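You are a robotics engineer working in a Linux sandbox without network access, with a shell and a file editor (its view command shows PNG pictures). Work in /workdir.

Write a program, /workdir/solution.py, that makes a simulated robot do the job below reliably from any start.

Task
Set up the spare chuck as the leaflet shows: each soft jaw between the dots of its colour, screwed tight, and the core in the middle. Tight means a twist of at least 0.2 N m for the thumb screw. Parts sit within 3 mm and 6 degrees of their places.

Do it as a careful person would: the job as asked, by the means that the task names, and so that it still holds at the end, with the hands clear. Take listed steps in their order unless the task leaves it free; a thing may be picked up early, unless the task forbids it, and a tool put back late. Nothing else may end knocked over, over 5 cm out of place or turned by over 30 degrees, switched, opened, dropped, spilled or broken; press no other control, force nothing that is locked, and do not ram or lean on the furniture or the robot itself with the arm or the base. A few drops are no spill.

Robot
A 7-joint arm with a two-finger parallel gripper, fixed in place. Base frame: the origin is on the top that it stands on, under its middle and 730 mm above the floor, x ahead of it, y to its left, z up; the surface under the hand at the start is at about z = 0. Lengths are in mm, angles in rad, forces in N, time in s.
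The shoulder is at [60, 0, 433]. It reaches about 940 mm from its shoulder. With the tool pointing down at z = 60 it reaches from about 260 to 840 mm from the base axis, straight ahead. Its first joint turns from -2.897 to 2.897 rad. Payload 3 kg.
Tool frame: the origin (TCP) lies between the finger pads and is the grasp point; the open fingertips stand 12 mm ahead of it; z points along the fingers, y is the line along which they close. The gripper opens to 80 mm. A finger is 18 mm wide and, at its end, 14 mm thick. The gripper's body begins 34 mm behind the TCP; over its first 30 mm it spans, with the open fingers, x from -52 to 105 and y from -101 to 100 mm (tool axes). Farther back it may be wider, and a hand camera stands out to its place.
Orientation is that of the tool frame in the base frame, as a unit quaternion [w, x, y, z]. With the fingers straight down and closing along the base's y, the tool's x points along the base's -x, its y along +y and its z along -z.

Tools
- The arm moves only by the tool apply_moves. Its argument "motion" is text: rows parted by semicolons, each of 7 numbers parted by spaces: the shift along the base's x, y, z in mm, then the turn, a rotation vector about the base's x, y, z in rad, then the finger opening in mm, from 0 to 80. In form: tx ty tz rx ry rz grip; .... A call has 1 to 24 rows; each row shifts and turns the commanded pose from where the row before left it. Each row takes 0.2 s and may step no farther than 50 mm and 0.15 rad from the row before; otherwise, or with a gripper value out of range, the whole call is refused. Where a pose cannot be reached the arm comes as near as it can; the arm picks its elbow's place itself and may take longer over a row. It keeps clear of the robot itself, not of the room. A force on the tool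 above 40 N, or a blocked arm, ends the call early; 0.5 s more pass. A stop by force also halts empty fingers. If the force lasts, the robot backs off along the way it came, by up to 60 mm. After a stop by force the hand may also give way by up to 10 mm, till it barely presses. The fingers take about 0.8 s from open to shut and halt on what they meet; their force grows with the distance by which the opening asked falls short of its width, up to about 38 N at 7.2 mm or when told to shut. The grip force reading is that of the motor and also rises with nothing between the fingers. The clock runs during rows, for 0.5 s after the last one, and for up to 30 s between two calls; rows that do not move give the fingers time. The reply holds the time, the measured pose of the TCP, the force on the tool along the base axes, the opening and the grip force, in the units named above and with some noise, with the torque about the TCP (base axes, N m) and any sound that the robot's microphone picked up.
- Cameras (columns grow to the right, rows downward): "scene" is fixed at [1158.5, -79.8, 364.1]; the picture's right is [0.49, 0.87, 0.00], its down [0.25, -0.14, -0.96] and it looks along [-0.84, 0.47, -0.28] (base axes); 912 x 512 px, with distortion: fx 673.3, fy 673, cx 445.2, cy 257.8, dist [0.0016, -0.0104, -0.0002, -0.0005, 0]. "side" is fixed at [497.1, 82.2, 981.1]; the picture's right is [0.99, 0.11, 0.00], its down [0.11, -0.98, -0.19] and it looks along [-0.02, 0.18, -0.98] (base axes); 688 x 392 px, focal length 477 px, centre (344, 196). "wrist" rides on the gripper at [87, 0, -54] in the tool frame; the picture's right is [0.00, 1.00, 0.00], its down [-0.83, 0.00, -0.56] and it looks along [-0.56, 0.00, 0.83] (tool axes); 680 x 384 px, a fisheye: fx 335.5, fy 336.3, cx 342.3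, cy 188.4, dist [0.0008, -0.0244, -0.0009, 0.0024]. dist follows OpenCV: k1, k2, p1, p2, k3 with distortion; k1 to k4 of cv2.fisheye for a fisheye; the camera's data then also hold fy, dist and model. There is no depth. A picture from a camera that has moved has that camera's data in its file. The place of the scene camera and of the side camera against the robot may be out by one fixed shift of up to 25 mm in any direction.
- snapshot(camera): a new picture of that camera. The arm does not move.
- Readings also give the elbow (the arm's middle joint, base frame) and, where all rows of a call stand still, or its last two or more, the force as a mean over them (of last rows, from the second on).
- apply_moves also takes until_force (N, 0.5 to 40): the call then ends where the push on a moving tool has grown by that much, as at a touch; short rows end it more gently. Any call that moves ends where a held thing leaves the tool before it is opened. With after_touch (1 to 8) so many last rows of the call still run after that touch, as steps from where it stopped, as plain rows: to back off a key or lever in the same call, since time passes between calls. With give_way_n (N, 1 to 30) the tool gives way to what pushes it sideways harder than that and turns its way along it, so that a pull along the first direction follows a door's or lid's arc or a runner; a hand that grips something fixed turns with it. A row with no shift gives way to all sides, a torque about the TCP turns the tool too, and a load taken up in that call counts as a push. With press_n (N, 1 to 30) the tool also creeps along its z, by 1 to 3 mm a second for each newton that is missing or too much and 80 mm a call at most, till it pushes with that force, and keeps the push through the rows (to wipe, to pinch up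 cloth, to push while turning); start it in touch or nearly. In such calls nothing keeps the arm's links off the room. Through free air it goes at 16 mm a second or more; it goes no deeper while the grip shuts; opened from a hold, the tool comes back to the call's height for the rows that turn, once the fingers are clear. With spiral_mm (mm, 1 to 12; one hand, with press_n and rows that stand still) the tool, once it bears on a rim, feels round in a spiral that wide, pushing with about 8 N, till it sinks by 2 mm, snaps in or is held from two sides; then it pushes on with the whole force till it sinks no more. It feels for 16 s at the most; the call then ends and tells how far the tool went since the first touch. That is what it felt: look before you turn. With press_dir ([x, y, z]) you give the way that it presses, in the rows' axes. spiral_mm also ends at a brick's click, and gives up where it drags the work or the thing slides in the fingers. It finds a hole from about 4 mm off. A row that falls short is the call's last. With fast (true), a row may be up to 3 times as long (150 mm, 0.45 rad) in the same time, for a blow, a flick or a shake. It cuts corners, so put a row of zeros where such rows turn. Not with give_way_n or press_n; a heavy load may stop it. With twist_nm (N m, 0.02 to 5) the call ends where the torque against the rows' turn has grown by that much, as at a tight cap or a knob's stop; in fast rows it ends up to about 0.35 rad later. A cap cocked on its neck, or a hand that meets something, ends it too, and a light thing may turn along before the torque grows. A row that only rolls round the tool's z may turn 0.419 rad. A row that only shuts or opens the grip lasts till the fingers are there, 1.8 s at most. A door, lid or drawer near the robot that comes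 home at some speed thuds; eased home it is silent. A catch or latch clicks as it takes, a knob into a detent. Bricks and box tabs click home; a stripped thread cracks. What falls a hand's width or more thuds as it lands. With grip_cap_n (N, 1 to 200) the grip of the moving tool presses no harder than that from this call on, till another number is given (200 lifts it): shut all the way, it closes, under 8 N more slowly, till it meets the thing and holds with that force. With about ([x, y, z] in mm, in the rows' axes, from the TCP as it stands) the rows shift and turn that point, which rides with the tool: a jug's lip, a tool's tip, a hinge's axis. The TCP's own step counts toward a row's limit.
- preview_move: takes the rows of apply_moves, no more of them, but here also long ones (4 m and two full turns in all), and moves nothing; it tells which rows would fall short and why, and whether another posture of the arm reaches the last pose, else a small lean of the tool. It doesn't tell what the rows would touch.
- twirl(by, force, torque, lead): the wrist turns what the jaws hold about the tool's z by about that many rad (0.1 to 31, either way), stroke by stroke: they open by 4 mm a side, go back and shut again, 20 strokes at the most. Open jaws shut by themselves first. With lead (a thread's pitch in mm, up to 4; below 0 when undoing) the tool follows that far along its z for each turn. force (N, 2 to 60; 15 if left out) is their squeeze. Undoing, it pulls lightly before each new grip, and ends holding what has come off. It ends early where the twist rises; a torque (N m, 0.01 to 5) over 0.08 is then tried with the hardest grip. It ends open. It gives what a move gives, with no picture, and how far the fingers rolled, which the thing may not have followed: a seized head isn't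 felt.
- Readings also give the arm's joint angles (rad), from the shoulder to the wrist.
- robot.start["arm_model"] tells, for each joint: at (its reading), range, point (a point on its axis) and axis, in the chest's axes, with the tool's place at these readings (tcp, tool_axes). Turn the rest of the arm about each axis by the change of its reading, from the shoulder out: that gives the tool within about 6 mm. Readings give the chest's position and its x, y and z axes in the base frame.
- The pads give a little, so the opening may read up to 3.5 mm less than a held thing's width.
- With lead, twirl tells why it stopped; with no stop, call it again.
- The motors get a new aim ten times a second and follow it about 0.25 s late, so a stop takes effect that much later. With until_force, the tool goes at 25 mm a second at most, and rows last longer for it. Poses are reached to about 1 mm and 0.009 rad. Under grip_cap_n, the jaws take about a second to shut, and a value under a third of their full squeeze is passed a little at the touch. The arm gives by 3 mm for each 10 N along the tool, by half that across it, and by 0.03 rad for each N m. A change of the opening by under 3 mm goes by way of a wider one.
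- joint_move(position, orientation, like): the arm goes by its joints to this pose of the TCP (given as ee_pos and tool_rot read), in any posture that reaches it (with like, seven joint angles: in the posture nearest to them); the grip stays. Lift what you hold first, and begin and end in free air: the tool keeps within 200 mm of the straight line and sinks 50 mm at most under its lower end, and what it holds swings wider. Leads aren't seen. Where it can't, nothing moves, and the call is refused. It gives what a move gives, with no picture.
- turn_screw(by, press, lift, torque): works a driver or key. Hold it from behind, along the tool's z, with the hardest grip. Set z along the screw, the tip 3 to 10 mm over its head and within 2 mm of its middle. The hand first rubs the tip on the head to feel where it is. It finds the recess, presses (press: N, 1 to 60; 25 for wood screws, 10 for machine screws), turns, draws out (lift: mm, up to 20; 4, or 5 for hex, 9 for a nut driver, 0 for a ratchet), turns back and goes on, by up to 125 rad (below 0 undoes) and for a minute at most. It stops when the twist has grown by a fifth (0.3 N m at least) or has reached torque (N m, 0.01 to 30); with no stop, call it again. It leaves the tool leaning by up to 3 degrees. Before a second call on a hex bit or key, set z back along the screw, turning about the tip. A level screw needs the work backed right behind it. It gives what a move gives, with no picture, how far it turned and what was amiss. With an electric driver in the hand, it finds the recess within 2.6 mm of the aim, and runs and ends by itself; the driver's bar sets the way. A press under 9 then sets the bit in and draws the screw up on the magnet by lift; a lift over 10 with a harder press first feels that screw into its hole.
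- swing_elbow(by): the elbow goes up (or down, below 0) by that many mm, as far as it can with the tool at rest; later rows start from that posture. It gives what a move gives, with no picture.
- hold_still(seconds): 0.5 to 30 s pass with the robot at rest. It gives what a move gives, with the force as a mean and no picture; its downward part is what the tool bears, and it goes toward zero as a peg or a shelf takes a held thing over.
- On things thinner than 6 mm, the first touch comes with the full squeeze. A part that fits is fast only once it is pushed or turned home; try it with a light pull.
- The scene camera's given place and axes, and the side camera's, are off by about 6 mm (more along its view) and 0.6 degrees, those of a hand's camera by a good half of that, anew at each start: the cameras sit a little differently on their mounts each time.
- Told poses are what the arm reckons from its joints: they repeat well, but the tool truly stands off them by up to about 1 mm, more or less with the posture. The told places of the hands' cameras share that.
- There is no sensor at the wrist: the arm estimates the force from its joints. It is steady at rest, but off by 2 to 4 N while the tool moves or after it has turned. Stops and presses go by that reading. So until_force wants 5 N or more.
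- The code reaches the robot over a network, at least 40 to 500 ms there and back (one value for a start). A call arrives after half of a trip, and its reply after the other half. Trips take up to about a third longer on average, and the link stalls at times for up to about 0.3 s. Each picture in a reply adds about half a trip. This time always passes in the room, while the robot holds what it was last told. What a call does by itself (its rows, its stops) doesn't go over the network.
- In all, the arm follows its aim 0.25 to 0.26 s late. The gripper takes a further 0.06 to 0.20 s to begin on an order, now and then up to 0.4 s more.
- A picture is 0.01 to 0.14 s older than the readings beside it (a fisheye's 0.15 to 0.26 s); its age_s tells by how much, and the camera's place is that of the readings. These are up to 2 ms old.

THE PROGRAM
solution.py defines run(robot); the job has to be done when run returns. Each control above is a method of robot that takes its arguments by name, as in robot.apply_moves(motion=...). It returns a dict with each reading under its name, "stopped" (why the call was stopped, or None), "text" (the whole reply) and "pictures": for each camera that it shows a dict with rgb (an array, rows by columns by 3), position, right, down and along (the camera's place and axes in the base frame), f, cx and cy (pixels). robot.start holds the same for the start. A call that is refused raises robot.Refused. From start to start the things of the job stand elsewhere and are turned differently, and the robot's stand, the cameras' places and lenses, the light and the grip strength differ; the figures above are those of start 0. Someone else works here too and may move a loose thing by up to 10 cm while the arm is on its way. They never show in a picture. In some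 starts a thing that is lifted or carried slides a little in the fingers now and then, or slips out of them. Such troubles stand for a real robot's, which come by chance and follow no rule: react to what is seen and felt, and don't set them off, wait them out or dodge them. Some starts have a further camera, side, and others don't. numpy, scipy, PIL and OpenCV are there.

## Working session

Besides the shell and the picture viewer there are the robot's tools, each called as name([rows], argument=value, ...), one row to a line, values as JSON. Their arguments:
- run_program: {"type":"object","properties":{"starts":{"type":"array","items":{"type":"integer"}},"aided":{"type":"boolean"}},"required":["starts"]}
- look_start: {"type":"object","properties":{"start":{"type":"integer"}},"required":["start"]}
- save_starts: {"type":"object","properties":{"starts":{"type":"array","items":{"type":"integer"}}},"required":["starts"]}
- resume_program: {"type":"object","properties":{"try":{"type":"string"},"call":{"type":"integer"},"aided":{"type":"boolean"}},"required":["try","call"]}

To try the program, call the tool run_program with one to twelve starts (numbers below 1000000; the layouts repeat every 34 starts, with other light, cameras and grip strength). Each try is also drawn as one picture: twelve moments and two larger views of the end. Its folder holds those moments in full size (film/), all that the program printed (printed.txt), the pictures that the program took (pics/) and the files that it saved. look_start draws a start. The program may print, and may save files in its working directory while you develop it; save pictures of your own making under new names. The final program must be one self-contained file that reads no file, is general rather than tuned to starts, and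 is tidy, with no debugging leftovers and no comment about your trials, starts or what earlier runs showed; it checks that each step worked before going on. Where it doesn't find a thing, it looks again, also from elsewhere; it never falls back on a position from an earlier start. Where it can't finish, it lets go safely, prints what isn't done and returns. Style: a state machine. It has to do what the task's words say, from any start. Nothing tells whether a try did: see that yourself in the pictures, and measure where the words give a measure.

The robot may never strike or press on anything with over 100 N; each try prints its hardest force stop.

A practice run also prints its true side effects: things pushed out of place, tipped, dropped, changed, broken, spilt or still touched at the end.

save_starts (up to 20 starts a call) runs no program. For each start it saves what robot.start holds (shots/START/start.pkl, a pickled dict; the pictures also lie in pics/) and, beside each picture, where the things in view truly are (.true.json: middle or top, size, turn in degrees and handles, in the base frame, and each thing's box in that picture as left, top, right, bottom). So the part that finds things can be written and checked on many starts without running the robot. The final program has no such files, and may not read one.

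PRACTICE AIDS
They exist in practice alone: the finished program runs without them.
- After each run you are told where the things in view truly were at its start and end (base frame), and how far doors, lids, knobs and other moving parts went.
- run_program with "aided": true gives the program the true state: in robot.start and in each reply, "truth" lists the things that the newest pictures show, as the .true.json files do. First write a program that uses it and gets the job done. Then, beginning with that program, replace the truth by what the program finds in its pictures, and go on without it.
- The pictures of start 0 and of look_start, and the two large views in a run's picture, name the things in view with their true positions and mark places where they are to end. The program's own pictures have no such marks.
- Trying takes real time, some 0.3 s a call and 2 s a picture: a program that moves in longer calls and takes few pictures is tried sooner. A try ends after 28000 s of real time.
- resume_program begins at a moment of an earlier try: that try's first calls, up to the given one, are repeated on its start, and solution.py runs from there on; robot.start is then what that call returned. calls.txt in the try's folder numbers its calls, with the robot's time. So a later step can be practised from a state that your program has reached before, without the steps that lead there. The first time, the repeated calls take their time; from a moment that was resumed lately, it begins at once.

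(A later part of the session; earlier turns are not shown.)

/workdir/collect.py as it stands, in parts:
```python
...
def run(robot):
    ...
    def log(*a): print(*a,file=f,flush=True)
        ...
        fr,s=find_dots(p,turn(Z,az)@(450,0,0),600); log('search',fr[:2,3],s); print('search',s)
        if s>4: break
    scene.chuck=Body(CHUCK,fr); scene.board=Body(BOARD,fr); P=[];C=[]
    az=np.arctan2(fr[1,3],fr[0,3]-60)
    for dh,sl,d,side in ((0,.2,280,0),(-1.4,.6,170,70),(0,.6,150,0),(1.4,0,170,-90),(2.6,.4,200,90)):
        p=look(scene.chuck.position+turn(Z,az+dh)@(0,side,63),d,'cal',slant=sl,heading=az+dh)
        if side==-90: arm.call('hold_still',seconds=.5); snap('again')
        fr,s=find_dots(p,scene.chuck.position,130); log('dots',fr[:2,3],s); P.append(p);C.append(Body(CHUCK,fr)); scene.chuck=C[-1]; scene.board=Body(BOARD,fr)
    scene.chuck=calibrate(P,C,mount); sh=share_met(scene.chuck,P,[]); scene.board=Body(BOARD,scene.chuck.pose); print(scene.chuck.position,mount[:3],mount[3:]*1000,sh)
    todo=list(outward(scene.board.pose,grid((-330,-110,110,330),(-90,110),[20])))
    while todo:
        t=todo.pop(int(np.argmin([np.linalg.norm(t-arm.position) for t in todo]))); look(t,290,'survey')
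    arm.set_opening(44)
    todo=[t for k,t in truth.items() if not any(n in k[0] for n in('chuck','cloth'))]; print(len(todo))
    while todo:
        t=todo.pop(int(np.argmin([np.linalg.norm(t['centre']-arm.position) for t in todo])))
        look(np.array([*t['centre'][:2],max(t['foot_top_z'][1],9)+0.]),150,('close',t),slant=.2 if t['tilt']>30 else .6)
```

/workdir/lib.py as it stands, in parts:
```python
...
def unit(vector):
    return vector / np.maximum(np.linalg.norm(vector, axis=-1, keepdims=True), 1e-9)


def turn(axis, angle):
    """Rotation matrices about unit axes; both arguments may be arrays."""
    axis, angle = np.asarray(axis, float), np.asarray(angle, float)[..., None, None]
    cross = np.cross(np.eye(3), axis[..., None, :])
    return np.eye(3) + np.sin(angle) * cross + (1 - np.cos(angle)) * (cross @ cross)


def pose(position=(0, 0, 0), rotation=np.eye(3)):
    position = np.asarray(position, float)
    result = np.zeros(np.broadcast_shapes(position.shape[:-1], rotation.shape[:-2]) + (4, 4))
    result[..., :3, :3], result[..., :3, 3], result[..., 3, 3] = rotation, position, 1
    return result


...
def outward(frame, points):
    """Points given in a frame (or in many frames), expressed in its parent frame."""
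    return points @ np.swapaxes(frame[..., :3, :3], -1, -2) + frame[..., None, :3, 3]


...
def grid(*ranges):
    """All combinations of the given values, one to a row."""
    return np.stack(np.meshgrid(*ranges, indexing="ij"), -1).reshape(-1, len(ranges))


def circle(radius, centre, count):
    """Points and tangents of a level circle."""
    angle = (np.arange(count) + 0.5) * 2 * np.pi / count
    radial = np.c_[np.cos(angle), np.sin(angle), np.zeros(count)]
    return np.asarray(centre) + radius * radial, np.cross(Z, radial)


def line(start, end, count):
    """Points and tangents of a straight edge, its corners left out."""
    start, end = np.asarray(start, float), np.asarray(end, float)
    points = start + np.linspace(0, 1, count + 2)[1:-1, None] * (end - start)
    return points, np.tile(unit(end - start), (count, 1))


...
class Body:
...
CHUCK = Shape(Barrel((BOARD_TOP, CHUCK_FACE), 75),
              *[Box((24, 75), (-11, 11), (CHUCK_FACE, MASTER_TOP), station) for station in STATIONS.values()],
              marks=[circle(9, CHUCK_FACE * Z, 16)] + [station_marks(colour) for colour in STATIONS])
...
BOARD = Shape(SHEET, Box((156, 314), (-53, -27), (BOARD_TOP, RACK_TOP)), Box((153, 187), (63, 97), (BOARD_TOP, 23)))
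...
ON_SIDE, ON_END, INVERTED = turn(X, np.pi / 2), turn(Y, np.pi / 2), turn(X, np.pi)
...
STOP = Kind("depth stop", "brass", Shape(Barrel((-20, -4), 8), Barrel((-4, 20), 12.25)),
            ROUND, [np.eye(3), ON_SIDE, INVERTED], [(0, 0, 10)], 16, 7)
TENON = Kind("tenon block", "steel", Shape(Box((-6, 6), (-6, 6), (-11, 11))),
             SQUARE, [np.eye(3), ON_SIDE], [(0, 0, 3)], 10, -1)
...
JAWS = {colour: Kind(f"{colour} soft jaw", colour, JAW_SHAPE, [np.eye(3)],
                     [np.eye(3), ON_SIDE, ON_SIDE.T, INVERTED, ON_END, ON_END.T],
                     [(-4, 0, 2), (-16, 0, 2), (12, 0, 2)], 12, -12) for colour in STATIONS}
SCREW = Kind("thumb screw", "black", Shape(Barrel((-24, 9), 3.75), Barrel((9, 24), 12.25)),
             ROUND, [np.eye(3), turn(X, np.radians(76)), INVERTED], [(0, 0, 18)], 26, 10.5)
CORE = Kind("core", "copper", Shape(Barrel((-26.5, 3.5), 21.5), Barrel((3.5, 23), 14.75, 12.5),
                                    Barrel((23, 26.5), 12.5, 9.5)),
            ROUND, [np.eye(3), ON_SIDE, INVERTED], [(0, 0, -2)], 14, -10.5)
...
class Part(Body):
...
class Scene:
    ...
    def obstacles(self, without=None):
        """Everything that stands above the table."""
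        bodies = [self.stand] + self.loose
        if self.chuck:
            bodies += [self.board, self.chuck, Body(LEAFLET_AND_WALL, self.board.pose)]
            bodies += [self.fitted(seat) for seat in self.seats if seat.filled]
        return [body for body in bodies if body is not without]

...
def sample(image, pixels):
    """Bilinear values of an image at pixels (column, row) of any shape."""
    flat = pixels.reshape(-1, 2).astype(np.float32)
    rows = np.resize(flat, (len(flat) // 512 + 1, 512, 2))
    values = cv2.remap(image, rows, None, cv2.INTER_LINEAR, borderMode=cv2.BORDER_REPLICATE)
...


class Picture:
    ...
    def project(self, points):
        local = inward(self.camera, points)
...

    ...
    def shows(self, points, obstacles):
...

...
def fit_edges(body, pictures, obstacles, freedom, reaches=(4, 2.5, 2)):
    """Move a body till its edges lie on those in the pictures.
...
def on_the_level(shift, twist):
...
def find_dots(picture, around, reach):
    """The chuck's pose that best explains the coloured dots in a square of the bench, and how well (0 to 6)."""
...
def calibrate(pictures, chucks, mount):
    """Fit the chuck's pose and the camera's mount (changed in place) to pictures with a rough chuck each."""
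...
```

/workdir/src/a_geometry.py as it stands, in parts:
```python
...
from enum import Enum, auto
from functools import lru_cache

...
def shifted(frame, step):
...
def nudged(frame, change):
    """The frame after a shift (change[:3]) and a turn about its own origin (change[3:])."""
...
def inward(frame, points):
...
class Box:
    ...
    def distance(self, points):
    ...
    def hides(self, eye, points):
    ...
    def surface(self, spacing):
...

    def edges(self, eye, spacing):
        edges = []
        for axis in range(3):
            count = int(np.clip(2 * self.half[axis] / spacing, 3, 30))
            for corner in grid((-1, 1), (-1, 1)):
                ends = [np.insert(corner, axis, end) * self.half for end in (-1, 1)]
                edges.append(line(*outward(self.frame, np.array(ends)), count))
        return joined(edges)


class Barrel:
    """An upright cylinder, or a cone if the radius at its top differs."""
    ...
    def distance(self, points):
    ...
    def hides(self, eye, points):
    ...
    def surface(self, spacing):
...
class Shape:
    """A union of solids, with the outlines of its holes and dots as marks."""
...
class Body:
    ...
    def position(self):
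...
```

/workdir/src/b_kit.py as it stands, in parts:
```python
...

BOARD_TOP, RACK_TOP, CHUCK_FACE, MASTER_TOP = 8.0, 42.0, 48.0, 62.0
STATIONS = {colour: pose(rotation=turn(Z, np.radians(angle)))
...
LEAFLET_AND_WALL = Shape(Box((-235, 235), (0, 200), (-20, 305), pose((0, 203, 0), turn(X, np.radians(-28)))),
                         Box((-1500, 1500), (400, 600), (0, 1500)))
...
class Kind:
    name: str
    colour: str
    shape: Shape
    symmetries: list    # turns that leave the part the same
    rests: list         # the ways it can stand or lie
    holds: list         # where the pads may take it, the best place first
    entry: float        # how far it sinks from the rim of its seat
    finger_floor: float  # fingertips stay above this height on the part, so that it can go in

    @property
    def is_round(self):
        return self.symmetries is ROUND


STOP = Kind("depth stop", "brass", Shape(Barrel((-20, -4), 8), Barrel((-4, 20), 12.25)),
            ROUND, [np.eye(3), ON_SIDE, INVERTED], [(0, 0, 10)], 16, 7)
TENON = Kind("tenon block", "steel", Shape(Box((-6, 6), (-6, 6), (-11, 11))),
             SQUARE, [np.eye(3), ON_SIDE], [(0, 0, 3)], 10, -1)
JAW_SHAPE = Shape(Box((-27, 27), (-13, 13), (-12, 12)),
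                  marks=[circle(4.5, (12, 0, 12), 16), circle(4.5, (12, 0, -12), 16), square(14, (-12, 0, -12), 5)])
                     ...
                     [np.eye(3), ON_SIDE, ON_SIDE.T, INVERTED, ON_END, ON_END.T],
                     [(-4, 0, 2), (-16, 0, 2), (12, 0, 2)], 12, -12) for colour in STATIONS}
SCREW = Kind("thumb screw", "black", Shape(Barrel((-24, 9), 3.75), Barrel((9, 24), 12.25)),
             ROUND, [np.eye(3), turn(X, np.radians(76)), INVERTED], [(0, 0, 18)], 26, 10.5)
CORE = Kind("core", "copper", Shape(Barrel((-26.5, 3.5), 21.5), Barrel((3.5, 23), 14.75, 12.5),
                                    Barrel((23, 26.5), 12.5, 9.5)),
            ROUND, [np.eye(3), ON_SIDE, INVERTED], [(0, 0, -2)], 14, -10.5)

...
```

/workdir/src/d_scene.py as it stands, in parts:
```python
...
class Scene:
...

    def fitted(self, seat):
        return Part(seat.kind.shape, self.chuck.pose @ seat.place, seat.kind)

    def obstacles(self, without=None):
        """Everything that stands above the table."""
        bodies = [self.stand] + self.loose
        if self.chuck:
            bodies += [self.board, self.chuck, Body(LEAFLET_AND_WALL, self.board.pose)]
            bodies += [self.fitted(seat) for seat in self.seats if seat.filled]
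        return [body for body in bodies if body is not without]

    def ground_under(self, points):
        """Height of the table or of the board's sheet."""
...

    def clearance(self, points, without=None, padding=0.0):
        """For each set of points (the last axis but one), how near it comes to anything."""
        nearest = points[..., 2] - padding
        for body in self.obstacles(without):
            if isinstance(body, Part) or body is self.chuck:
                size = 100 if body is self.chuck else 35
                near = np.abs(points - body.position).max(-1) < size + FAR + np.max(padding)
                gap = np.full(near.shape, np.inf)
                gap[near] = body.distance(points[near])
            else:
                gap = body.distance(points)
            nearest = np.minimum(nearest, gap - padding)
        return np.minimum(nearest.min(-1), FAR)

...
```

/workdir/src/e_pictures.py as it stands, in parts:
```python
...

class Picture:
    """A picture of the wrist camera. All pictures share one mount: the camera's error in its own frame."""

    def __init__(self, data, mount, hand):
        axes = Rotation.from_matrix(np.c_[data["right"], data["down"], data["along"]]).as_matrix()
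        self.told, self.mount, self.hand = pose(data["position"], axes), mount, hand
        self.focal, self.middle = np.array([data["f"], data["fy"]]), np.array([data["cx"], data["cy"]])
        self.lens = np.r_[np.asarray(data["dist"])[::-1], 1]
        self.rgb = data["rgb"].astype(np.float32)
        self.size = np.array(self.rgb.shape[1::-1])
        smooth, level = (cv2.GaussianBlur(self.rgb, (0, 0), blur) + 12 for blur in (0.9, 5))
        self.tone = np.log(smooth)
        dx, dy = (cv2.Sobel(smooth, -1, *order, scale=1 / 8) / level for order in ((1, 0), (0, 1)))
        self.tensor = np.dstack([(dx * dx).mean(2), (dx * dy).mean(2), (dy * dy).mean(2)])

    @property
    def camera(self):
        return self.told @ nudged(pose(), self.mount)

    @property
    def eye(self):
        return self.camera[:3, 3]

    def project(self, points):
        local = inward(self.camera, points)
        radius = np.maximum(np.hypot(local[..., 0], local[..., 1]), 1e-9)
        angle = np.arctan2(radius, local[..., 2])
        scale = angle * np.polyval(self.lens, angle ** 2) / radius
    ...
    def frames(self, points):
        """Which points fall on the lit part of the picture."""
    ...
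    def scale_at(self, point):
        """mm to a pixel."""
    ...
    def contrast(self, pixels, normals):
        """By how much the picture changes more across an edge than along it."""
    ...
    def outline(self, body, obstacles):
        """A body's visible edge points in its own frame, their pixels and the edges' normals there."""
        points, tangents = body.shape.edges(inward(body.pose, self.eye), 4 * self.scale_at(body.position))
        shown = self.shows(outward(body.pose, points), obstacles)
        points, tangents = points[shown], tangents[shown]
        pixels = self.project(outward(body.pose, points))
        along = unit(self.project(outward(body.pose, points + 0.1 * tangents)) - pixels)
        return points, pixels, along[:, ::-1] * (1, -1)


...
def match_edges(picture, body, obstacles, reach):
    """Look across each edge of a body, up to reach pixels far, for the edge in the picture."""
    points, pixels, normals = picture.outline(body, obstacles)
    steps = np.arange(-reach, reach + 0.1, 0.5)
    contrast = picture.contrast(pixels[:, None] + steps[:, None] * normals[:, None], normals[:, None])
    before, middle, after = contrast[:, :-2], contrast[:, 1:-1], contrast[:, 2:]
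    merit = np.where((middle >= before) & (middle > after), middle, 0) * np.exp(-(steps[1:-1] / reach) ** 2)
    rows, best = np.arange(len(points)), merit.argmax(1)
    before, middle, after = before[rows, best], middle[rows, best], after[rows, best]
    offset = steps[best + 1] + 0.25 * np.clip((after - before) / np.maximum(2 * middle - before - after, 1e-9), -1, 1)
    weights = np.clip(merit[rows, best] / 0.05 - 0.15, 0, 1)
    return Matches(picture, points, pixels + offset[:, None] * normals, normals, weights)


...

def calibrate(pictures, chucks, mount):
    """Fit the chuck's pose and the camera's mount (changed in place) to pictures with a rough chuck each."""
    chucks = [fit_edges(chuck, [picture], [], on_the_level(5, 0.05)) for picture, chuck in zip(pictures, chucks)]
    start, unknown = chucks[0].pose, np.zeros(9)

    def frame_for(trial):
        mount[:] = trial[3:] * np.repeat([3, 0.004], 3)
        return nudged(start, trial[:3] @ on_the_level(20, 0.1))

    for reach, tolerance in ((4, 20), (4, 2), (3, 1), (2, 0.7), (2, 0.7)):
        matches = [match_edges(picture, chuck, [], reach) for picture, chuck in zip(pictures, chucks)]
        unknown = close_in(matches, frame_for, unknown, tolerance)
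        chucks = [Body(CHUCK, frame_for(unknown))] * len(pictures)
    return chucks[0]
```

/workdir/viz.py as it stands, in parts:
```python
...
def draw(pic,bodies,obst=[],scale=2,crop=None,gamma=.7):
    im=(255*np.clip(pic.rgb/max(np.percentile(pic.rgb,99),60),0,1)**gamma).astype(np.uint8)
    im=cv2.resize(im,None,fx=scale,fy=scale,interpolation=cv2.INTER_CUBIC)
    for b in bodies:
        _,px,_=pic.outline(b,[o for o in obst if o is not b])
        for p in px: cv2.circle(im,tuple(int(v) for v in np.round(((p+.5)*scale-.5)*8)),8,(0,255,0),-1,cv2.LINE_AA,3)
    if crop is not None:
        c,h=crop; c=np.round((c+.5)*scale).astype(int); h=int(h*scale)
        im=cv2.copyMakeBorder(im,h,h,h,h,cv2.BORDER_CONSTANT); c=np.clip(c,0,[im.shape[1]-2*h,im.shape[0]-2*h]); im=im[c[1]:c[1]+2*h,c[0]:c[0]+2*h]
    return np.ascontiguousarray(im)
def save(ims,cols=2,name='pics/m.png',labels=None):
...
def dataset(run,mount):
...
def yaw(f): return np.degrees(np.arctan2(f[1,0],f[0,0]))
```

```bash
cd /workdir && cat > data.py <<'E'
from viz import *
import os
KINDS={'depth stop':STOP,'tenon block':TENON,'thumb screw':SCREW,'round mould core':CORE,**{k.name:k for k in JAWS.values()}}
def load(run):
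    mount=np.zeros(6); meta,D=dataset(run,mount)
    ch=[t for m in meta for t in m['truth'] if t['name']=='spare chuck'][0]
    P=[D[i] for i,m in enumerate(meta) if m['tag']=='cal']
    C=[Body(CHUCK,find_dots(p,ch['centre'],130)[0]) for p in P]
    sc=Scene(); sc.chuck=calibrate(P,C,mount); sc.board=Body(BOARD,pose((*ch['centre'][:2],0),turn(Z,np.radians(ch['yaw']))))
    return meta,D,sc,P
RUNS=[r for r in sorted(glob.glob('runs/01[0-3]_start*'),key=lambda r:int(r.split('start')[1])) if os.path.exists(r+'/meta.pkl')]
E
cat > t4.py <<'E'
from data import *
ims=[];lab=[]
for run in RUNS:
    meta,D,sc,P=load(run)
    for i,m in enumerate(meta):
        if m['tag']=='again':
            a,b=[fit_edges(sc.chuck,[D[j]],[],on_the_level(5,.05)) for j in (i-1,i)]; print(a.position-b.position,end=' ')
    cl=[(i,m['tag'][1]) for i,m in enumerate(meta) if m['tag'][0]=='close']
    ten=[x for x in cl if 'tenon' in x[1]['name']]; scr=sorted([x for x in cl if 'screw' in x[1]['name']],key=lambda x:-x[1]['tilt'])[:1]; st=[x for x in cl if 'stop' in x[1]['name']]
    for i,t in (ten+ten)[:3]+scr+st:
        p=D[i]; ims.append(draw(p,[],[],1.5,(p.project(np.array(t['centre'])),55))); lab.append(run.split('start')[1])
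save(ims,10,labels=lab)
E
python3 t4.py
```

```text
[ 0.12 -0.03  0.  ] [ 0.14 -0.07  0.  ] [0.12 0.41 0.  ] [0.07 0.05 0.  ] [-0.13 -0.07  0.  ] [0.04 0.02 0.  ] [0.14 0.27 0.  ] [0.11 0.32 0.  ] [0.28 0.35 0.  ] [-0.01  0.23  0.  ] [-0.01  0.08  0.  ] [0.1  0.13 0.  ] 
```

View /workdir/pics/m.png

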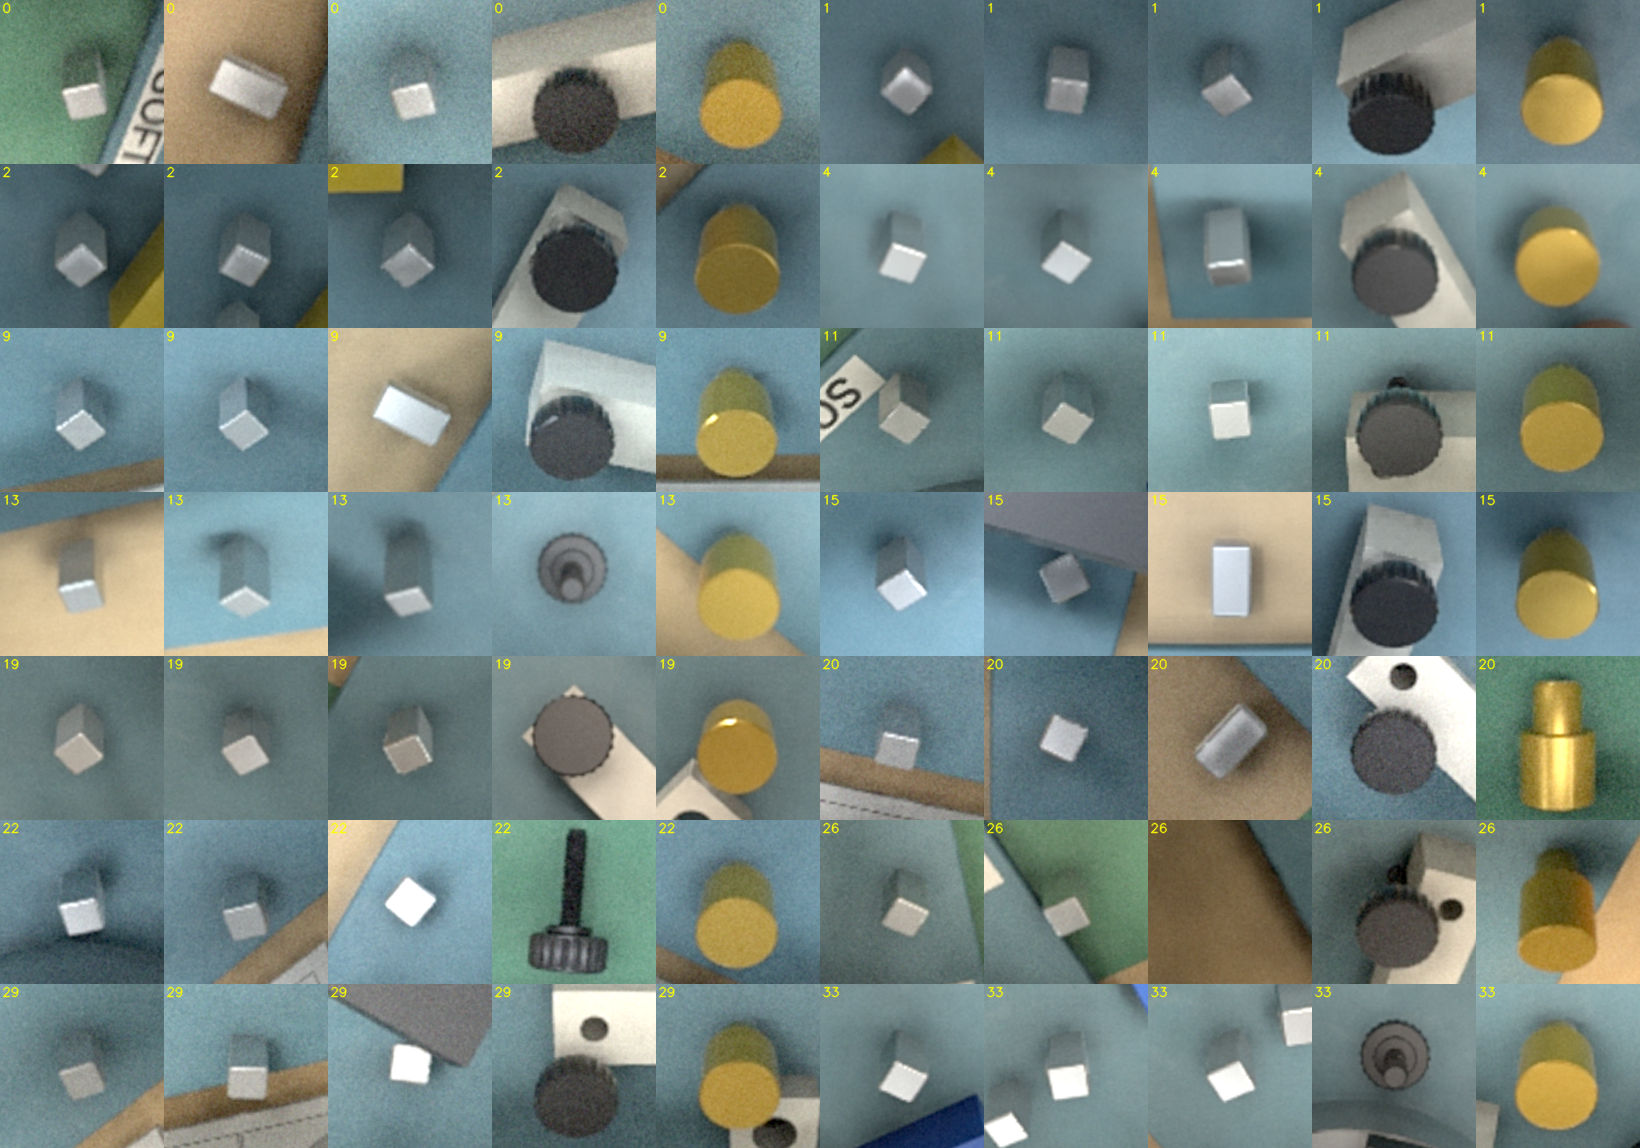

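```bash
cd /workdir && cat >> data.py <<'E'
def true_part(t):
    k=KINDS[t['name']]; R=turn(Z,np.radians(t['yaw'])); c=np.array(t['centre'])
    if t['tilt']>150: R=R@INVERTED
    elif t['tilt']>30: return None
    return Part(k.shape,pose(c,R),k)
def things(m): return [t for t in m['truth'] if t['name'] in KINDS]
E
cat > t5.py <<'E'
from data import *
S={}
def chroma(t): return np.array([t[...,0]-t[...,1],t[...,2]-t[...,1],t.mean(-1)]).T
for run in RUNS:
    meta,D,sc,P=load(run); ob=sc.obstacles(); refs=[]
    face=np.concatenate([sample(p.tone,p.project(outward(sc.chuck.pose,circle(16,(0,0,48),12)[0]))) for p in P]); grey=np.median(chroma(face),0)
    for i,m in enumerate(meta):
        if not(m['tag']=='survey' or m['tag'][0]=='close'): continue
        p=D[i]
        def get(pts,ob=ob):
            pts=pts[p.shows(pts,ob)&(np.linalg.norm(pts-p.eye,axis=1)<450)]
            return chroma(sample(p.tone,p.project(pts))) if len(pts) else np.zeros((0,3))
        b=get(outward(sc.board.pose,grid(np.arange(-400,401,12),np.arange(-100,180,12),[8.5])))
        if len(b)<20: continue
        ref=np.median(b,0); refs.append(ref); r=np.r_[grey[:2],ref[2]]
        add=lambda n,v:S.setdefault(n,[]).append(v-r)
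        add('board',b[::20]); add('mat',get(outward(sc.board.pose,grid(np.arange(-120,121,40),[-160,-200],[1])))); add('wood',get(outward(sc.board.pose,grid([-450,-380,-300,-240,300,380,450],[-160],[1]))))
        for t in things(m):
            q=true_part(t)
            if q is None or t['tilt']>30: continue
            top=np.array([*t['centre'][:2],t['foot_top_z'][1]+.3]); add(q.kind.colour,get((top+circle(2,(0,0,0),3)[0])))
            side=q.position+unit((p.eye-q.position)*(1,1,0))*{'steel':7,'copper':22}.get(q.kind.colour,14)+(0,0,{'black':17,'brass':8,'copper':-10}.get(q.kind.colour,0))
            if unit(p.eye-q.position)[2]<.87: add(q.kind.colour+'S',get(side[None]))
    refs=np.array(refs); print(run[-7:],'grey',grey,'board',refs.mean(0),refs.std(0))
im=np.full((900,1500,3),255,np.uint8); col=dict(board=(0,130,130),mat=(0,160,0),wood=(200,150,100),red=(255,0,0),blue=(0,0,255),yellow=(230,210,0),brass=(120,100,0),copper=(255,110,0),steel=(200,0,200),black=(0,0,0))
for n,v in S.items():
    v=np.concatenate(v); print(n,len(v),np.percentile(v,2,0),np.median(v,0),np.percentile(v,98,0))
    for a in v[::max(1,len(v)//500)]:
        for x,y in((280+a[0]*400,450-a[1]*380),(1200+a[0]*400,550-a[2]*300)):
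            if n[-1]=='S': cv2.drawMarker(im,(int(x),int(y)),col[n[:-1]],cv2.MARKER_CROSS,5)
            else: cv2.circle(im,(int(x),int(y)),2,col[n],-1)
cv2.line(im,(280,0),(280,900),(150,)*3);cv2.line(im,(0,450),(900,450),(150,)*3);cv2.line(im,(1200,0),(1200,900),(150,)*3);cv2.line(im,(950,550),(1500,550),(150,)*3)
save([im],1)
E
python3 t5.py
```

```text
_start0 grey [ 0.03 -0.05  4.65] board [-0.22  0.03  4.3 ] [0.01 0.   0.11]
_start1 grey [-0.02  0.01  4.43] board [-0.26  0.09  4.23] [0.01 0.   0.1 ]
_start2 grey [-0.06  0.02  4.82] board [-0.3   0.1   4.42] [0.01 0.   0.12]
_start4 grey [-0.   -0.03  4.84] board [-0.25  0.05  4.43] [0.01 0.   0.08]
_start9 grey [-0.08  0.02  4.75] board [-0.33  0.1   4.38] [0.01 0.   0.07]
start11 grey [-0.   -0.06  4.85] board [-0.25  0.02  4.47] [0.01 0.   0.11]
start13 grey [-0.04  0.    4.86] board [-0.29  0.08  4.52] [0.01 0.   0.12]
start15 grey [-0.06  0.06  4.65] board [-0.3   0.13  4.22] [0.01 0.   0.1 ]
start19 grey [ 0.06 -0.08  4.41] board [-0.19  0.    4.18] [0.01 0.01 0.07]
start20 grey [-0.01  0.02  4.53] board [-0.26  0.09  4.11] [0.01 0.   0.11]
start22 grey [-0.04  0.02  4.79] board [-0.29  0.1   4.36] [0.01 0.   0.13]
start26 grey [ 0.06 -0.1   4.59] board [-0.19 -0.02  4.22] [0.01 0.01 0.09]
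start29 grey [ 0.   -0.03  4.6 ] board [-0.25  0.04  4.23] [0.01 0.   0.1 ]
start33 grey [ 0.03 -0.06  4.61] board [-0.21  0.02  4.19] [0.01 0.   0.08]
board 6890 [-0.31 -0.43 -0.72] [-0.25  0.08  0.  ] [0.48 0.11 0.3 ]
mat 1078 [-0.42 -0.31 -0.56] [-0.38 -0.2   0.05] [ 0.19 -0.17  0.6 ]
wood 323 [ 0.13 -0.35 -0.73] [ 0.19 -0.3   0.33] [ 0.21 -0.17  0.69]
brass 269 [ 0.12 -0.84 -0.42] [ 0.23 -0.77 -0.01] [ 0.25 -0.5   0.84]
brassS 74 [-0.02 -0.79 -0.96] [ 0.07 -0.71 -0.5 ] [ 0.19 -0.38 -0.21]
steel 727 [-0.08 -0.07 -0.31] [-0.   -0.    0.36] [0.04 0.05 1.05]
red 291 [ 0.77 -0.11 -0.57] [ 0.99 -0.06 -0.19] [1.13 0.01 0.27]
redS 76 [ 0.65 -0.12 -1.34] [ 0.91 -0.01 -0.84] [ 1.2   0.07 -0.09]
steelS 183 [-0.28 -0.2  -0.67] [-0.17  0.05 -0.32] [0.1  0.08 0.1 ]
yellow 248 [ 0.15 -1.35 -0.27] [ 0.19 -1.06  0.08] [ 0.22 -0.78  0.55]
yellowS 60 [ 0.05 -1.34 -0.96] [ 0.16 -0.99 -0.56] [ 0.21 -0.66  0.23]
blue 341 [-0.44  0.44 -0.44] [-0.34  0.6  -0.01] [-0.19  0.66  0.25]
blueS 90 [-0.6   0.52 -1.19] [-0.43  0.62 -0.86] [-0.24  0.7   0.08]
copper 259 [ 0.41 -0.58 -0.47] [ 0.57 -0.51 -0.19] [ 0.59 -0.24  0.35]
copperS 73 [ 0.17 -0.5  -1.07] [ 0.35 -0.34 -0.79] [ 0.46 -0.13 -0.51]
black 810 [-0.03 -0.02 -1.01] [ 0.01  0.02 -0.53] [ 0.05  0.05 -0.05]
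blackS 190 [-0.16 -0.09 -1.38] [-0.02 -0.02 -0.95] [ 0.04  0.06 -0.28]
```

View /workdir/pics/m.png

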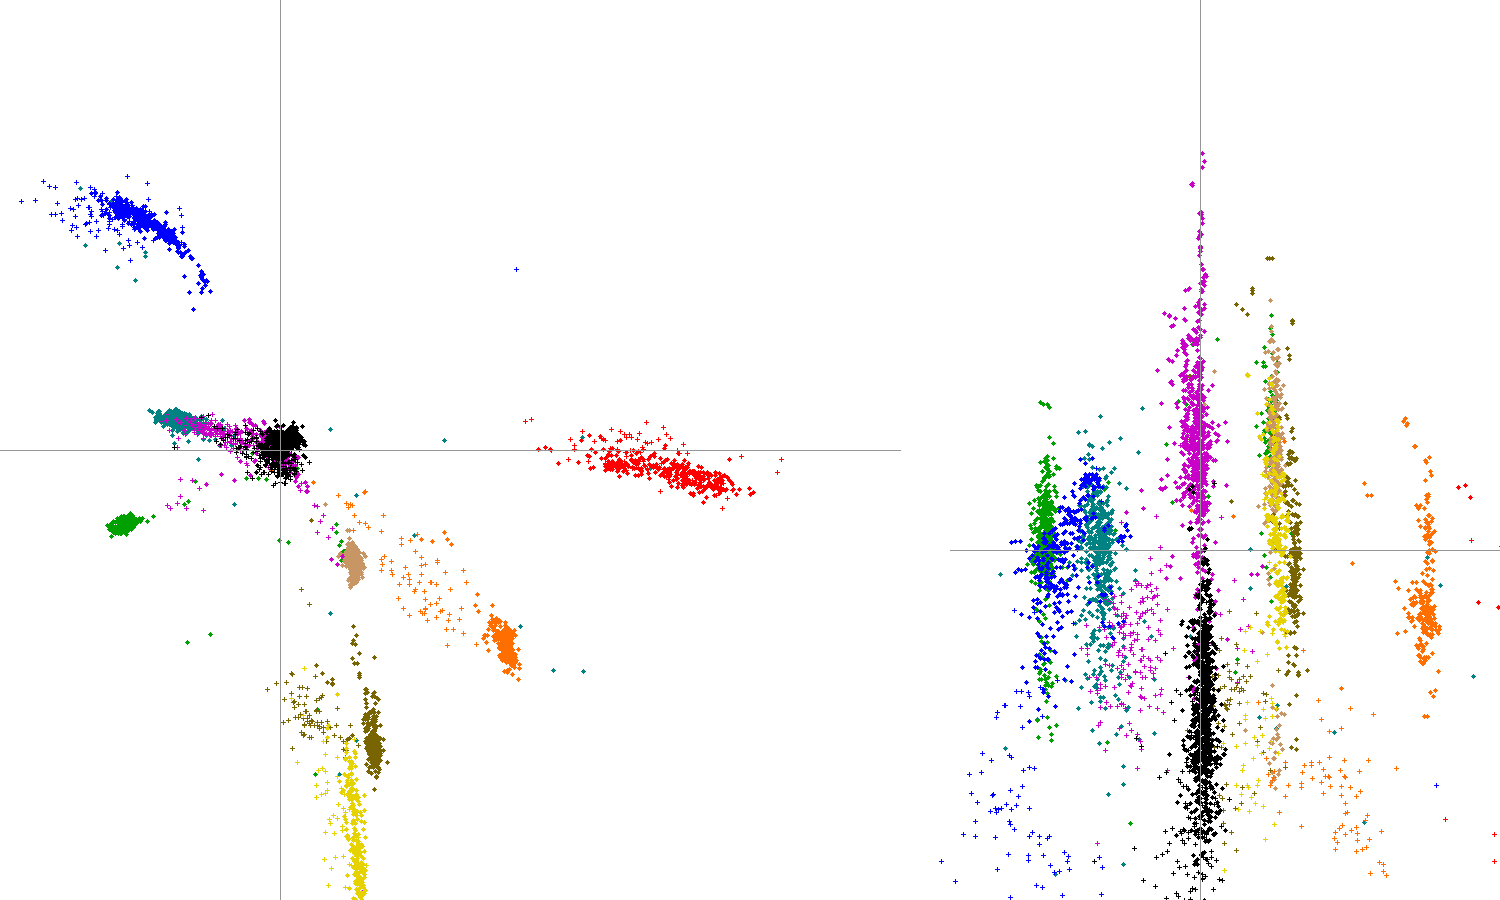

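```bash
cd /workdir && python3 - <<'E'
s=open('src/e_pictures.py').read()
old=s[s.index("class Picture:"):s.index("    @property\n    def camera")]
new='''# Colours as stretches between two points of (log red / green, log blue / green), with grey at zero.
PALETTE = {"red": ((0.65, -0.03), (1.25, -0.12)), "blue": ((-0.2, 0.44), (-0.55, 0.7)),
           "yellow": ((0.1, -0.6), (0.22, -1.35)), "copper": ((0.34, -0.33), (0.6, -0.56)),
           "grey": ((0.02, -0.02), (-0.06, 0.02)), "board": ((-0.24, 0.07), (-0.29, 0.1)),
           "mat": ((-0.35, -0.19), (-0.41, -0.21)), "wood": ((0.16, -0.25), (0.2, -0.34))}


def chroma(tone):
    return tone[..., [0, 2]] - tone[..., [1]]


def ramp(value, start, end):
    return np.clip((value - start) / (end - start), 0, 1)


@dataclass
class Calibration:
    """What all pictures share: the camera's error in its own frame, and the chroma that grey has."""
    mount: np.ndarray = field(default_factory=lambda: np.zeros(6))
    grey: np.ndarray = field(default_factory=lambda: np.zeros(2, np.float32))


@dataclass
class Outline:
    """A body's visible edge points and their tangents in its own frame; their pixels and normals in a picture."""
    points: np.ndarray
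    tangents: np.ndarray
    pixels: np.ndarray
    normals: np.ndarray


class Picture:
    """A picture of the wrist camera."""

    def __init__(self, data, calibration, hand):
        axes = Rotation.from_matrix(np.c_[data["right"], data["down"], data["along"]]).as_matrix()
        self.told, self.calibration, self.hand = pose(data["position"], axes), calibration, hand
        self.focal, self.middle = np.array([data["f"], data["fy"]]), np.array([data["cx"], data["cy"]])
        self.lens = np.r_[np.asarray(data["dist"])[::-1], 1]
        self.rgb = data["rgb"].astype(np.float32)
        self.size = np.array(self.rgb.shape[1::-1])
        smooth, level = (cv2.GaussianBlur(self.rgb, (0, 0), blur) + 12 for blur in (0.9, 5))
        self.tone = np.log(smooth)
        dx, dy = (cv2.Sobel(smooth, -1, *order, scale=1 / 8) / level for order in ((1, 0), (0, 1)))
        self.tensor = np.dstack([(dx * dx).mean(2), (dx * dy).mean(2), (dy * dy).mean(2)])

    @cached_property
    def colours(self):
        """For each colour of the parts, how likely each pixel is to have it."""
        tint = cv2.GaussianBlur(chroma(self.tone), (0, 0), 0.8) - self.calibration.grey
        gaps = []
        for start, end in np.float32(list(PALETTE.values())):
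            share = np.clip((tint - start) @ (end - start) / np.sum((end - start) ** 2), 0, 1)
            gaps.append(np.sum((tint - start - share[..., None] * (end - start)) ** 2, -1))
        odds = np.exp((np.min(gaps, 0) - gaps) / 0.012)
        colours = dict(zip(PALETTE, odds / odds.sum(0)))
        light = self.tone.mean(2)
        around = cv2.medianBlur(np.uint8(40 * light[::4, ::4]), 31)
        light = light - cv2.resize(around.astype(np.float32) / 40, tuple(self.size))
        colours["steel"] = colours["grey"] * ramp(light, -0.55, -0.15)
        colours["black"] = colours["grey"] * ramp(light, 0.25, -0.15)
        return colours

'''
s=s.replace(old,new).replace("return self.told @ nudged(pose(), self.mount)","""mount = self.calibration.mount
        return self.told @ pose(mount[:3], turn(unit(mount[3:]), np.linalg.norm(mount[3:])))""")
s=s.replace('''        """A body's visible edge points in its own frame, their pixels and the edges' normals there."""
''','').replace("return points, pixels, along[:, ::-1] * (1, -1)","return Outline(points, tangents, pixels, along[:, ::-1] * (1, -1))")
s=s.replace("    points, pixels, normals = picture.outline(body, obstacles)\n","    outline = picture.outline(body, obstacles)\n    points, pixels, normals = outline.points, outline.pixels, outline.normals\n")
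s=s.replace("def calibrate(pictures, chucks, mount):","def calibrate(pictures, chucks, calibration):").replace("Fit the chuck's pose and the camera's mount (changed in place) to pictures with a rough chuck each.","Fit the chuck's pose, and the calibration in place, to pictures with a rough chuck each.").replace("mount[:] = trial","calibration.mount = trial")
s=s.replace("    return chucks[0]\n","""    face = outward(chucks[0].pose, circle(16, CHUCK_FACE * Z, 12)[0])
    tones = np.concatenate([sample(picture.tone, picture.project(face)) for picture in pictures])
    calibration.grey = np.median(chroma(tones[tones.max(1) <= np.percentile(tones.max(1), 70)]), 0)
    return chucks[0]
""")
open('src/e_pictures.py','w').write(s)
s=open('src/a_geometry.py').read().replace("import lru_cache","import cached_property, lru_cache")
s=s.replace('''    def edges(self, eye, spacing):
        edges = []
        for axis in range(3):
            count = int(np.clip(2 * self.half[axis] / spacing, 3, 30))
''','''    def edges(self, eye, spacing):
        return self.twelve_edges(*np.clip(2 * self.half / spacing, 3, 40).astype(int))

    @lru_cache(maxsize=None)
    def twelve_edges(self, *counts):
        edges = []
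        for axis, count in enumerate(counts):
''')
open('src/a_geometry.py','w').write(s)
s=open('src/b_kit.py').read()
s=s.replace('"depth stop", "brass"','"depth stop", "yellow"').replace("Shape(Barrel((-24, 9), 3.75), Barrel((9, 24), 12.25))","Shape(Barrel((-24, 9), 3.4), Barrel((9, 12), 7.5), Barrel((12, 24), 12.25))")
open('src/b_kit.py','w').write(s)
for f in ('data.py','collect.py'):
    s=open(f).read().replace("mount=np.zeros(6)","mount=Calibration()").replace("mount[:3],mount[3:]","mount.mount[:3],mount.mount[3:]");open(f,'w').write(s)
s=open('viz.py').read().replace("_,px,_=pic.outline(b,[o for o in obst if o is not b])","px=pic.outline(b,[o for o in obst if o is not b]).pixels");open('viz.py','w').write(s)
E
cat > src/f_parts.py <<'E'
# ---------------------------------------------------------------------------------------------
# Finding the parts
# ---------------------------------------------------------------------------------------------

SPOT_SIZES = {"copper": 16, "red": 13, "blue": 13, "yellow": 11, "black": 10, "steel": 6}    # large parts first
WORK_AREA = Box((-480, 480), (-260, 230), (-50, 200))     # in the board's frame
FARTHEST_SIGHT = 480


@dataclass
class Sighting:
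    part: Part
    quality: float      # how well the pictures agree with the part's edges and colour, up to 1
    support: float      # the same summed along the edges; it decides between rivals


def merits(part, picture, obstacles, shifts=np.zeros((1, 3))):
    """For each shift of a part and each of its edge points, how well the picture agrees."""
    outline, eye = picture.outline(part, obstacles), inward(part.pose, picture.eye)
    if not len(outline.points):
        return np.zeros((len(shifts), 0))
    side = unit(np.cross(outline.tangents, outline.points - eye)) * max(2.2 * picture.scale_at(part.position), 1.5)
    probes = outline.points + np.stack([side, -side])
    inside = part.shape.hides(eye, eye + 2 * (probes - eye))
    moves = picture.project(part.position + shifts) - picture.project(part.position)
    tint = sample(picture.colours[part.kind.colour], picture.project(outward(part.pose, probes)) + moves[:, None, None])
    edge = np.tanh(np.maximum(picture.contrast(outline.pixels + moves[:, None], outline.normals), 0) / 0.03)
    colour = np.where(inside.all(0), tint.max(1), (tint * np.where(inside, 1, -1)).sum(1))
    return (edge + colour) / 2


def appraise(part, pictures, obstacles):
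    points = [merits(part, picture, obstacles)[0] for picture in pictures]
    lengths = [4 * picture.scale_at(part.position) for picture in pictures]
    support = np.mean([(merit - 0.4).sum() * length for merit, length in zip(points, lengths)])
    points = np.concatenate(points)
    return Sighting(part, points.sum() / (len(points) + 3), support)


def spots(picture, colour, scene):
    """Points on the lines of sight to part-sized spots of a colour, the clearest first."""
    size, steps = SPOT_SIZES[colour], np.arange(-380, 380, 2.0)
    plane = (grid(steps, steps, [30]) + picture.eye * (1, 1, 0)).reshape(len(steps), len(steps), 3)
    likely = sample(picture.colours[colour], picture.project(plane)) * picture.frames(plane)
    likely = cv2.GaussianBlur(likely, (0, 0), size / 4)
    if colour in ("black", "steel"):
        ring = np.round(circle(size * 1.1, (0, 0, 0), 8)[0][:, :2]).astype(int)
        likely = likely - np.mean([np.roll(likely, step, (0, 1)) for step in ring], 0)
    peaks = (likely > 0.3) & (likely == cv2.dilate(likely, np.ones((size + 1, size + 1))))
    points = plane[peaks][np.argsort(-likely[peaks])]
    keep = WORK_AREA.distance(inward(scene.board.pose, points)) < 0
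    keep &= np.linalg.norm(points - picture.eye, axis=1) < FARTHEST_SIGHT
    return points[keep & picture.shows(points, [scene.stand, scene.leaflet])]


def resting_parts(kind, eye, spot, scene):
    """For each way of resting and each surface, the part at all yaws on the line of sight to a spot."""
    yaws = [0] if kind.is_round else np.arange(0, 360, 15)
    for rest in kind.rests:
        lowest = (kind.shape.surface(4) @ rest[2]).min()
        middle = rest @ kind.showy
        upright = abs(rest[2, 2]) > 0.99
        count = (1 if kind.is_round else 6 if kind is TENON else 24) if upright else 12 if kind is TENON else 24
        turns = turn(Z, np.arange(count) * np.pi / 12)
        for floor in (0, BOARD_TOP, CHUCK_FACE, MASTER_TOP, JAW_TOP):
            seen = eye + (spot - eye) * (floor - lowest + middle[2] - eye[2]) / (spot[2] - eye[2])
            if scene.bears(seen, floor, 14):
                yield floor, [Part(kind.shape, pose(seen - yaw @ middle, yaw @ rest), kind) for yaw in turns]


def recognise(kinds, spot, picture, pictures, scene, obstacles):
    """The part that best explains a spot, or None."""
    step = max(1.5 * picture.scale_at(spot), 1.0)
    rough = []
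    for kind in kinds:
        offsets = np.arange(-6, 7) * max(step, SPOT_SIZES[kind.colour] / 7)
        shifts = grid(offsets, offsets, [0])
        for floor, parts in resting_parts(kind, picture.eye, spot, scene):
            scores = np.array([(merits(part, picture, obstacles, shifts) - 0.25).sum(1) for part in parts])
            for index in np.argsort(-scores.max(1))[:2]:
                part = replace(parts[index], pose=shifted(parts[index].pose, shifts[scores[index].argmax()]))
                rough.append((scores[index].max(), floor, part))
    rough.sort(key=lambda entry: -entry[0])
    sightings = []
    for score, floor, part in rough[:8]:
        if score > max(0.5 * rough[0][0], 2):
            views = [view for view in pictures if view is picture or sees_well(view, part.position)]
            part = fit_edges(part, views, obstacles, on_the_level(4, 0.15), (5, 3, 2))
            if scene.bears(part.position, floor, 5):
                sightings += [appraise(twin, views, obstacles) for twin in look_alikes(part)]
    return max(sightings, key=lambda sighting: sighting.support, default=None)


def look_alikes(part):
    """A part and, for a jaw, the poses that differ from it by the places of its holes alone."""
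    turns = [np.eye(3)] + ([turn(axis, np.pi) for axis in (X, Y, Z)] if part.shape is JAW_SHAPE else [])
    return [replace(part, pose=part.pose @ pose(rotation=rotation)) for rotation in turns]


def sees_well(picture, point):
    return picture.frames(point) and np.linalg.norm(point - picture.eye) < FARTHEST_SIGHT


def find_parts(pictures, kinds, scene, near=None, least=0.42):
    """Sightings of loose parts of these kinds, anywhere in the pictures or within near = (point, radius)."""
    found, fitted = [], [scene.fitted(seat) for seat in scene.seats if seat.filled]
    for colour in SPOT_SIZES:
        wanted = [kind for kind in kinds if kind.colour == colour]
        clues = [(spot, picture) for picture in pictures if wanted for spot in spots(picture, colour, scene)]
        for spot, picture in sorted(clues, key=lambda clue: np.linalg.norm(clue[0] - clue[1].eye)):
            beyond = picture.eye + 2 * (spot - picture.eye)
            known = fitted + [sighting.part for sighting in found]
            if near and np.linalg.norm(np.cross(near[0] - picture.eye, unit(spot - picture.eye))) > near[1]:
                continue
            if any(part.kind.colour == colour and part.hides(picture.eye, beyond) for part in known):
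                continue
            obstacles = [scene.stand, scene.board, scene.chuck] + known
            sighting = recognise(wanted, spot, picture, pictures, scene, obstacles)
            if sighting and sighting.quality > least:
                if all(part.distance(outward(sighting.part.pose, sighting.part.shape.surface(6))).min() > -3
                       for part in known):
                    found.append(sighting)
    return found


E
python3 - <<'E'
s=open('src/d_scene.py').read()
s=s.replace("self.chuck, Body(LEAFLET_AND_WALL, self.board.pose)]","self.chuck, self.leaflet]")
s=s.replace("    def fitted(self, seat):","""    @property
    def leaflet(self):
        return Body(LEAFLET_AND_WALL, self.board.pose)

    def fitted(self, seat):""")
s=s.replace("    def clearance(self","""    def bears(self, point, height, within):
        \"\"\"Whether the table, the board or the chuck has an upper face at this height under or near a point.\"\"\"
        points = np.r_[circle(within, point, 8)[0], [point]] * (1, 1, 0) + height * Z
        if height <= BOARD_TOP:
            return np.any((self.ground_under(points) == height) & (self.chuck.distance(points + 20 * Z) > 0))
        bodies = [self.chuck] + [self.fitted(seat) for seat in self.seats if seat.filled]
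        under, over = (np.min([body.distance(points + rise * Z) for body in bodies], 0) for rise in (-1, 1))
        return np.any((under < 0) & (over > 0))

    def clearance(self""")
open('src/d_scene.py','w').write(s)
s=open('src/b_kit.py').read()
s=s.replace("BOARD_TOP, RACK_TOP, CHUCK_FACE, MASTER_TOP = 8.0, 42.0, 48.0, 62.0","BOARD_TOP, RACK_TOP, CHUCK_FACE, MASTER_TOP, JAW_TOP = 8.0, 42.0, 48.0, 62.0, 86.0")
s=s.replace("    holds: list ","    showy: tuple        # where its colour shows best\n    holds: list ")
s=s.replace("INVERTED], [(0, 0, 10)]","INVERTED], (0, 0, 8), [(0, 0, 10)]").replace("ON_SIDE], [(0, 0, 3)]","ON_SIDE], (0, 0, 8), [(0, 0, 3)]").replace("                     [(-4, 0, 2),","                     (0, 0, 0), [(-4, 0, 2),").replace("INVERTED], [(0, 0, 18)]","INVERTED], (0, 0, 18), [(0, 0, 18)]").replace("INVERTED], [(0, 0, -2)]","INVERTED], (0, 0, 3), [(0, 0, -2)]")
open('src/b_kit.py','w').write(s)
s=open('src/f_parts.py').read().replace("    yaws = [0] if kind.is_round else np.arange(0, 360, 15)\n","");open('src/f_parts.py','w').write(s)
E
./build.sh; cat > t6.py <<'E'
from data import *
import time,sys
from multiprocessing import Pool
def one(run):
    meta,D,sc,P=load(run); out=[]; ims=[]
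    idx=[i for i,m in enumerate(meta) if m['tag']=='survey']; pics=[D[i] for i in idx]
    T={(t['name'],*np.round(t['centre'][:2])):t for i in idx for t in things(meta[i])}; T=list(T.values())
    t0=time.time(); F=find_parts(pics,list(KINDS.values()),sc,least=.25); dt=time.time()-t0
    used=set()
    for f in F:
        c=[(np.linalg.norm(f.part.position[:2]-t['centre'][:2]),j) for j,t in enumerate(T) if KINDS[t['name']] is f.part.kind]
        d,j=min(c) if c else (99,0); t=T[j]; tilt=np.degrees(np.arccos(f.part.pose[2,2].clip(-1,1)))
        dy=(yaw(f.part.pose)-t['yaw']+180)%360-180
        if f.part.kind is TENON: dy=(dy+45)%90-45
        if f.part.kind.is_round or t['tilt']>30: dy=0
        ok=d<4 and abs(tilt-t['tilt'])<10 and abs(dy)<8
        if d<12: used.add(j)
        out.append((ok,f.part.kind.name,d,dy,f.quality,f.support,tilt,inward(sc.board.pose,f.part.position)))
    return run,dt,out,[(t['name'],inward(sc.board.pose,np.array(t['centre'])),t['tilt']) for j,t in enumerate(T) if j not in used]
if __name__=='__main__':
    runs=[r for r in RUNS if len(sys.argv)<2 or r.split('start')[1] in sys.argv[1:]]; A=[]
    for run,dt,out,miss in Pool(2).map(one,runs):
        print(run[-7:],'%.1fs'%dt,sum(o[0] for o in out),'MISS' if miss else '',miss or '','; '.join('%s d%.0f y%.0f q%.2f s%.0f t%.0f %s'%(*o[1:-1],o[-1].round()) for o in out if not o[0] and (o[4]>.36 or o[2]<12))); A+=out
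    for n in sorted({o[1] for o in A}):
        v=np.array([o[2:6] for o in A if o[0] and o[1]==n]); f=[o[4] for o in A if not o[0] and o[1]==n]
        print(n,len(v),'d',v[:,0].mean().round(2),v[:,0].max().round(1),'yaw',v[:,1].std().round(1),'q',np.sort(v[:,2])[:4],np.median(v[:,2]).round(2),'false',len(f),np.sort(f)[::-1][:4])
E
time OMP_NUM_THREADS=1 OPENBLAS_NUM_THREADS=1 python3 t6.py
```

```text
Still running in the background as job /tmp/bash_jobs.1000/34abe2a22f5c (pid 2609).
```

```bash
cd /workdir && ps aux | grep t6.py | head -5; kill -- -$(cat /tmp/bash_jobs.1000/34abe2a22f5c/pid); cat /tmp/bash_jobs.1000/34abe2a22f5c/std*; OMP_NUM_THREADS=1 OPENBLAS_NUM_THREADS=1 timeout 200 python3 - <<'E'
import t6,cProfile,pstats
cProfile.run("r=t6.one('runs/011_start9')",'/tmp/p'); print(r[1]); pstats.Stats('/tmp/p').sort_stats('cumtime').print_stats(22)
E
```

```text
agent     2742  0.0  0.0   4320  2688 ?        S    01:44   0:00 grep t6.py
139.2461678981781
Wed Dec 23 01:46:43 2026    /tmp/p

         123019539 function calls (123017810 primitive calls) in 140.189 seconds

   Ordered by: cumulative time
   List reduced from 698 to 22 due to restriction <22>

   ncalls  tottime  percall  cumtime  percall filename:lineno(function)
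     12/1    0.000    0.000  140.203  140.203 {built-in method builtins.exec}
        1    0.003    0.003  140.203  140.203 <string>:1(<module>)
        1    0.001    0.001  140.200  140.200 /workdir/t6.py:4(one)
        1    0.010    0.010  139.246  139.246 /workdir/lib.py:819(find_parts)
      300    0.128    0.000  136.158    0.454 /workdir/lib.py:786(recognise)
    30584    0.575    0.000   97.869    0.003 /workdir/lib.py:587(outline)
    30632    0.469    0.000   80.128    0.003 /workdir/lib.py:573(shows)
    19216    4.688    0.000   76.712    0.004 /workdir/lib.py:733(merits)
  1340124    1.008    0.000   73.956    0.000 /workdir/lib.py:212(hides)
  1389090    2.219    0.000   69.665    0.000 /workdir/lib.py:185(hides)
     1012    0.038    0.000   56.493    0.056 /workdir/lib.py:640(fit_edges)
    11368    0.557    0.000   42.159    0.004 /workdir/lib.py:609(match_edges)
  1159064   16.670    0.000   31.780    0.000 /workdir/lib.py:145(hides)
   441491    1.389    0.000   30.826    0.000 /workdir/lib.py:551(camera)
  1311294    7.157    0.000   30.105    0.000 /workdir/lib.py:107(hides)
   290972    3.293    0.000   27.346    0.000 /workdir/lib.py:560(project)
   460264    3.773    0.000   23.358    0.000 /workdir/lib.py:26(turn)
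     1062    0.028    0.000   15.077    0.014 /workdir/lib.py:748(appraise)
  2470358   14.655    0.000   14.905    0.000 /workdir/lib.py:90(overlap_of_slabs)
     3041    0.238    0.000   14.404    0.005 /workdir/lib.py:624(close_in)
    36582    0.111    0.000   13.881    0.000 /workdir/lib.py:626(misses)
```

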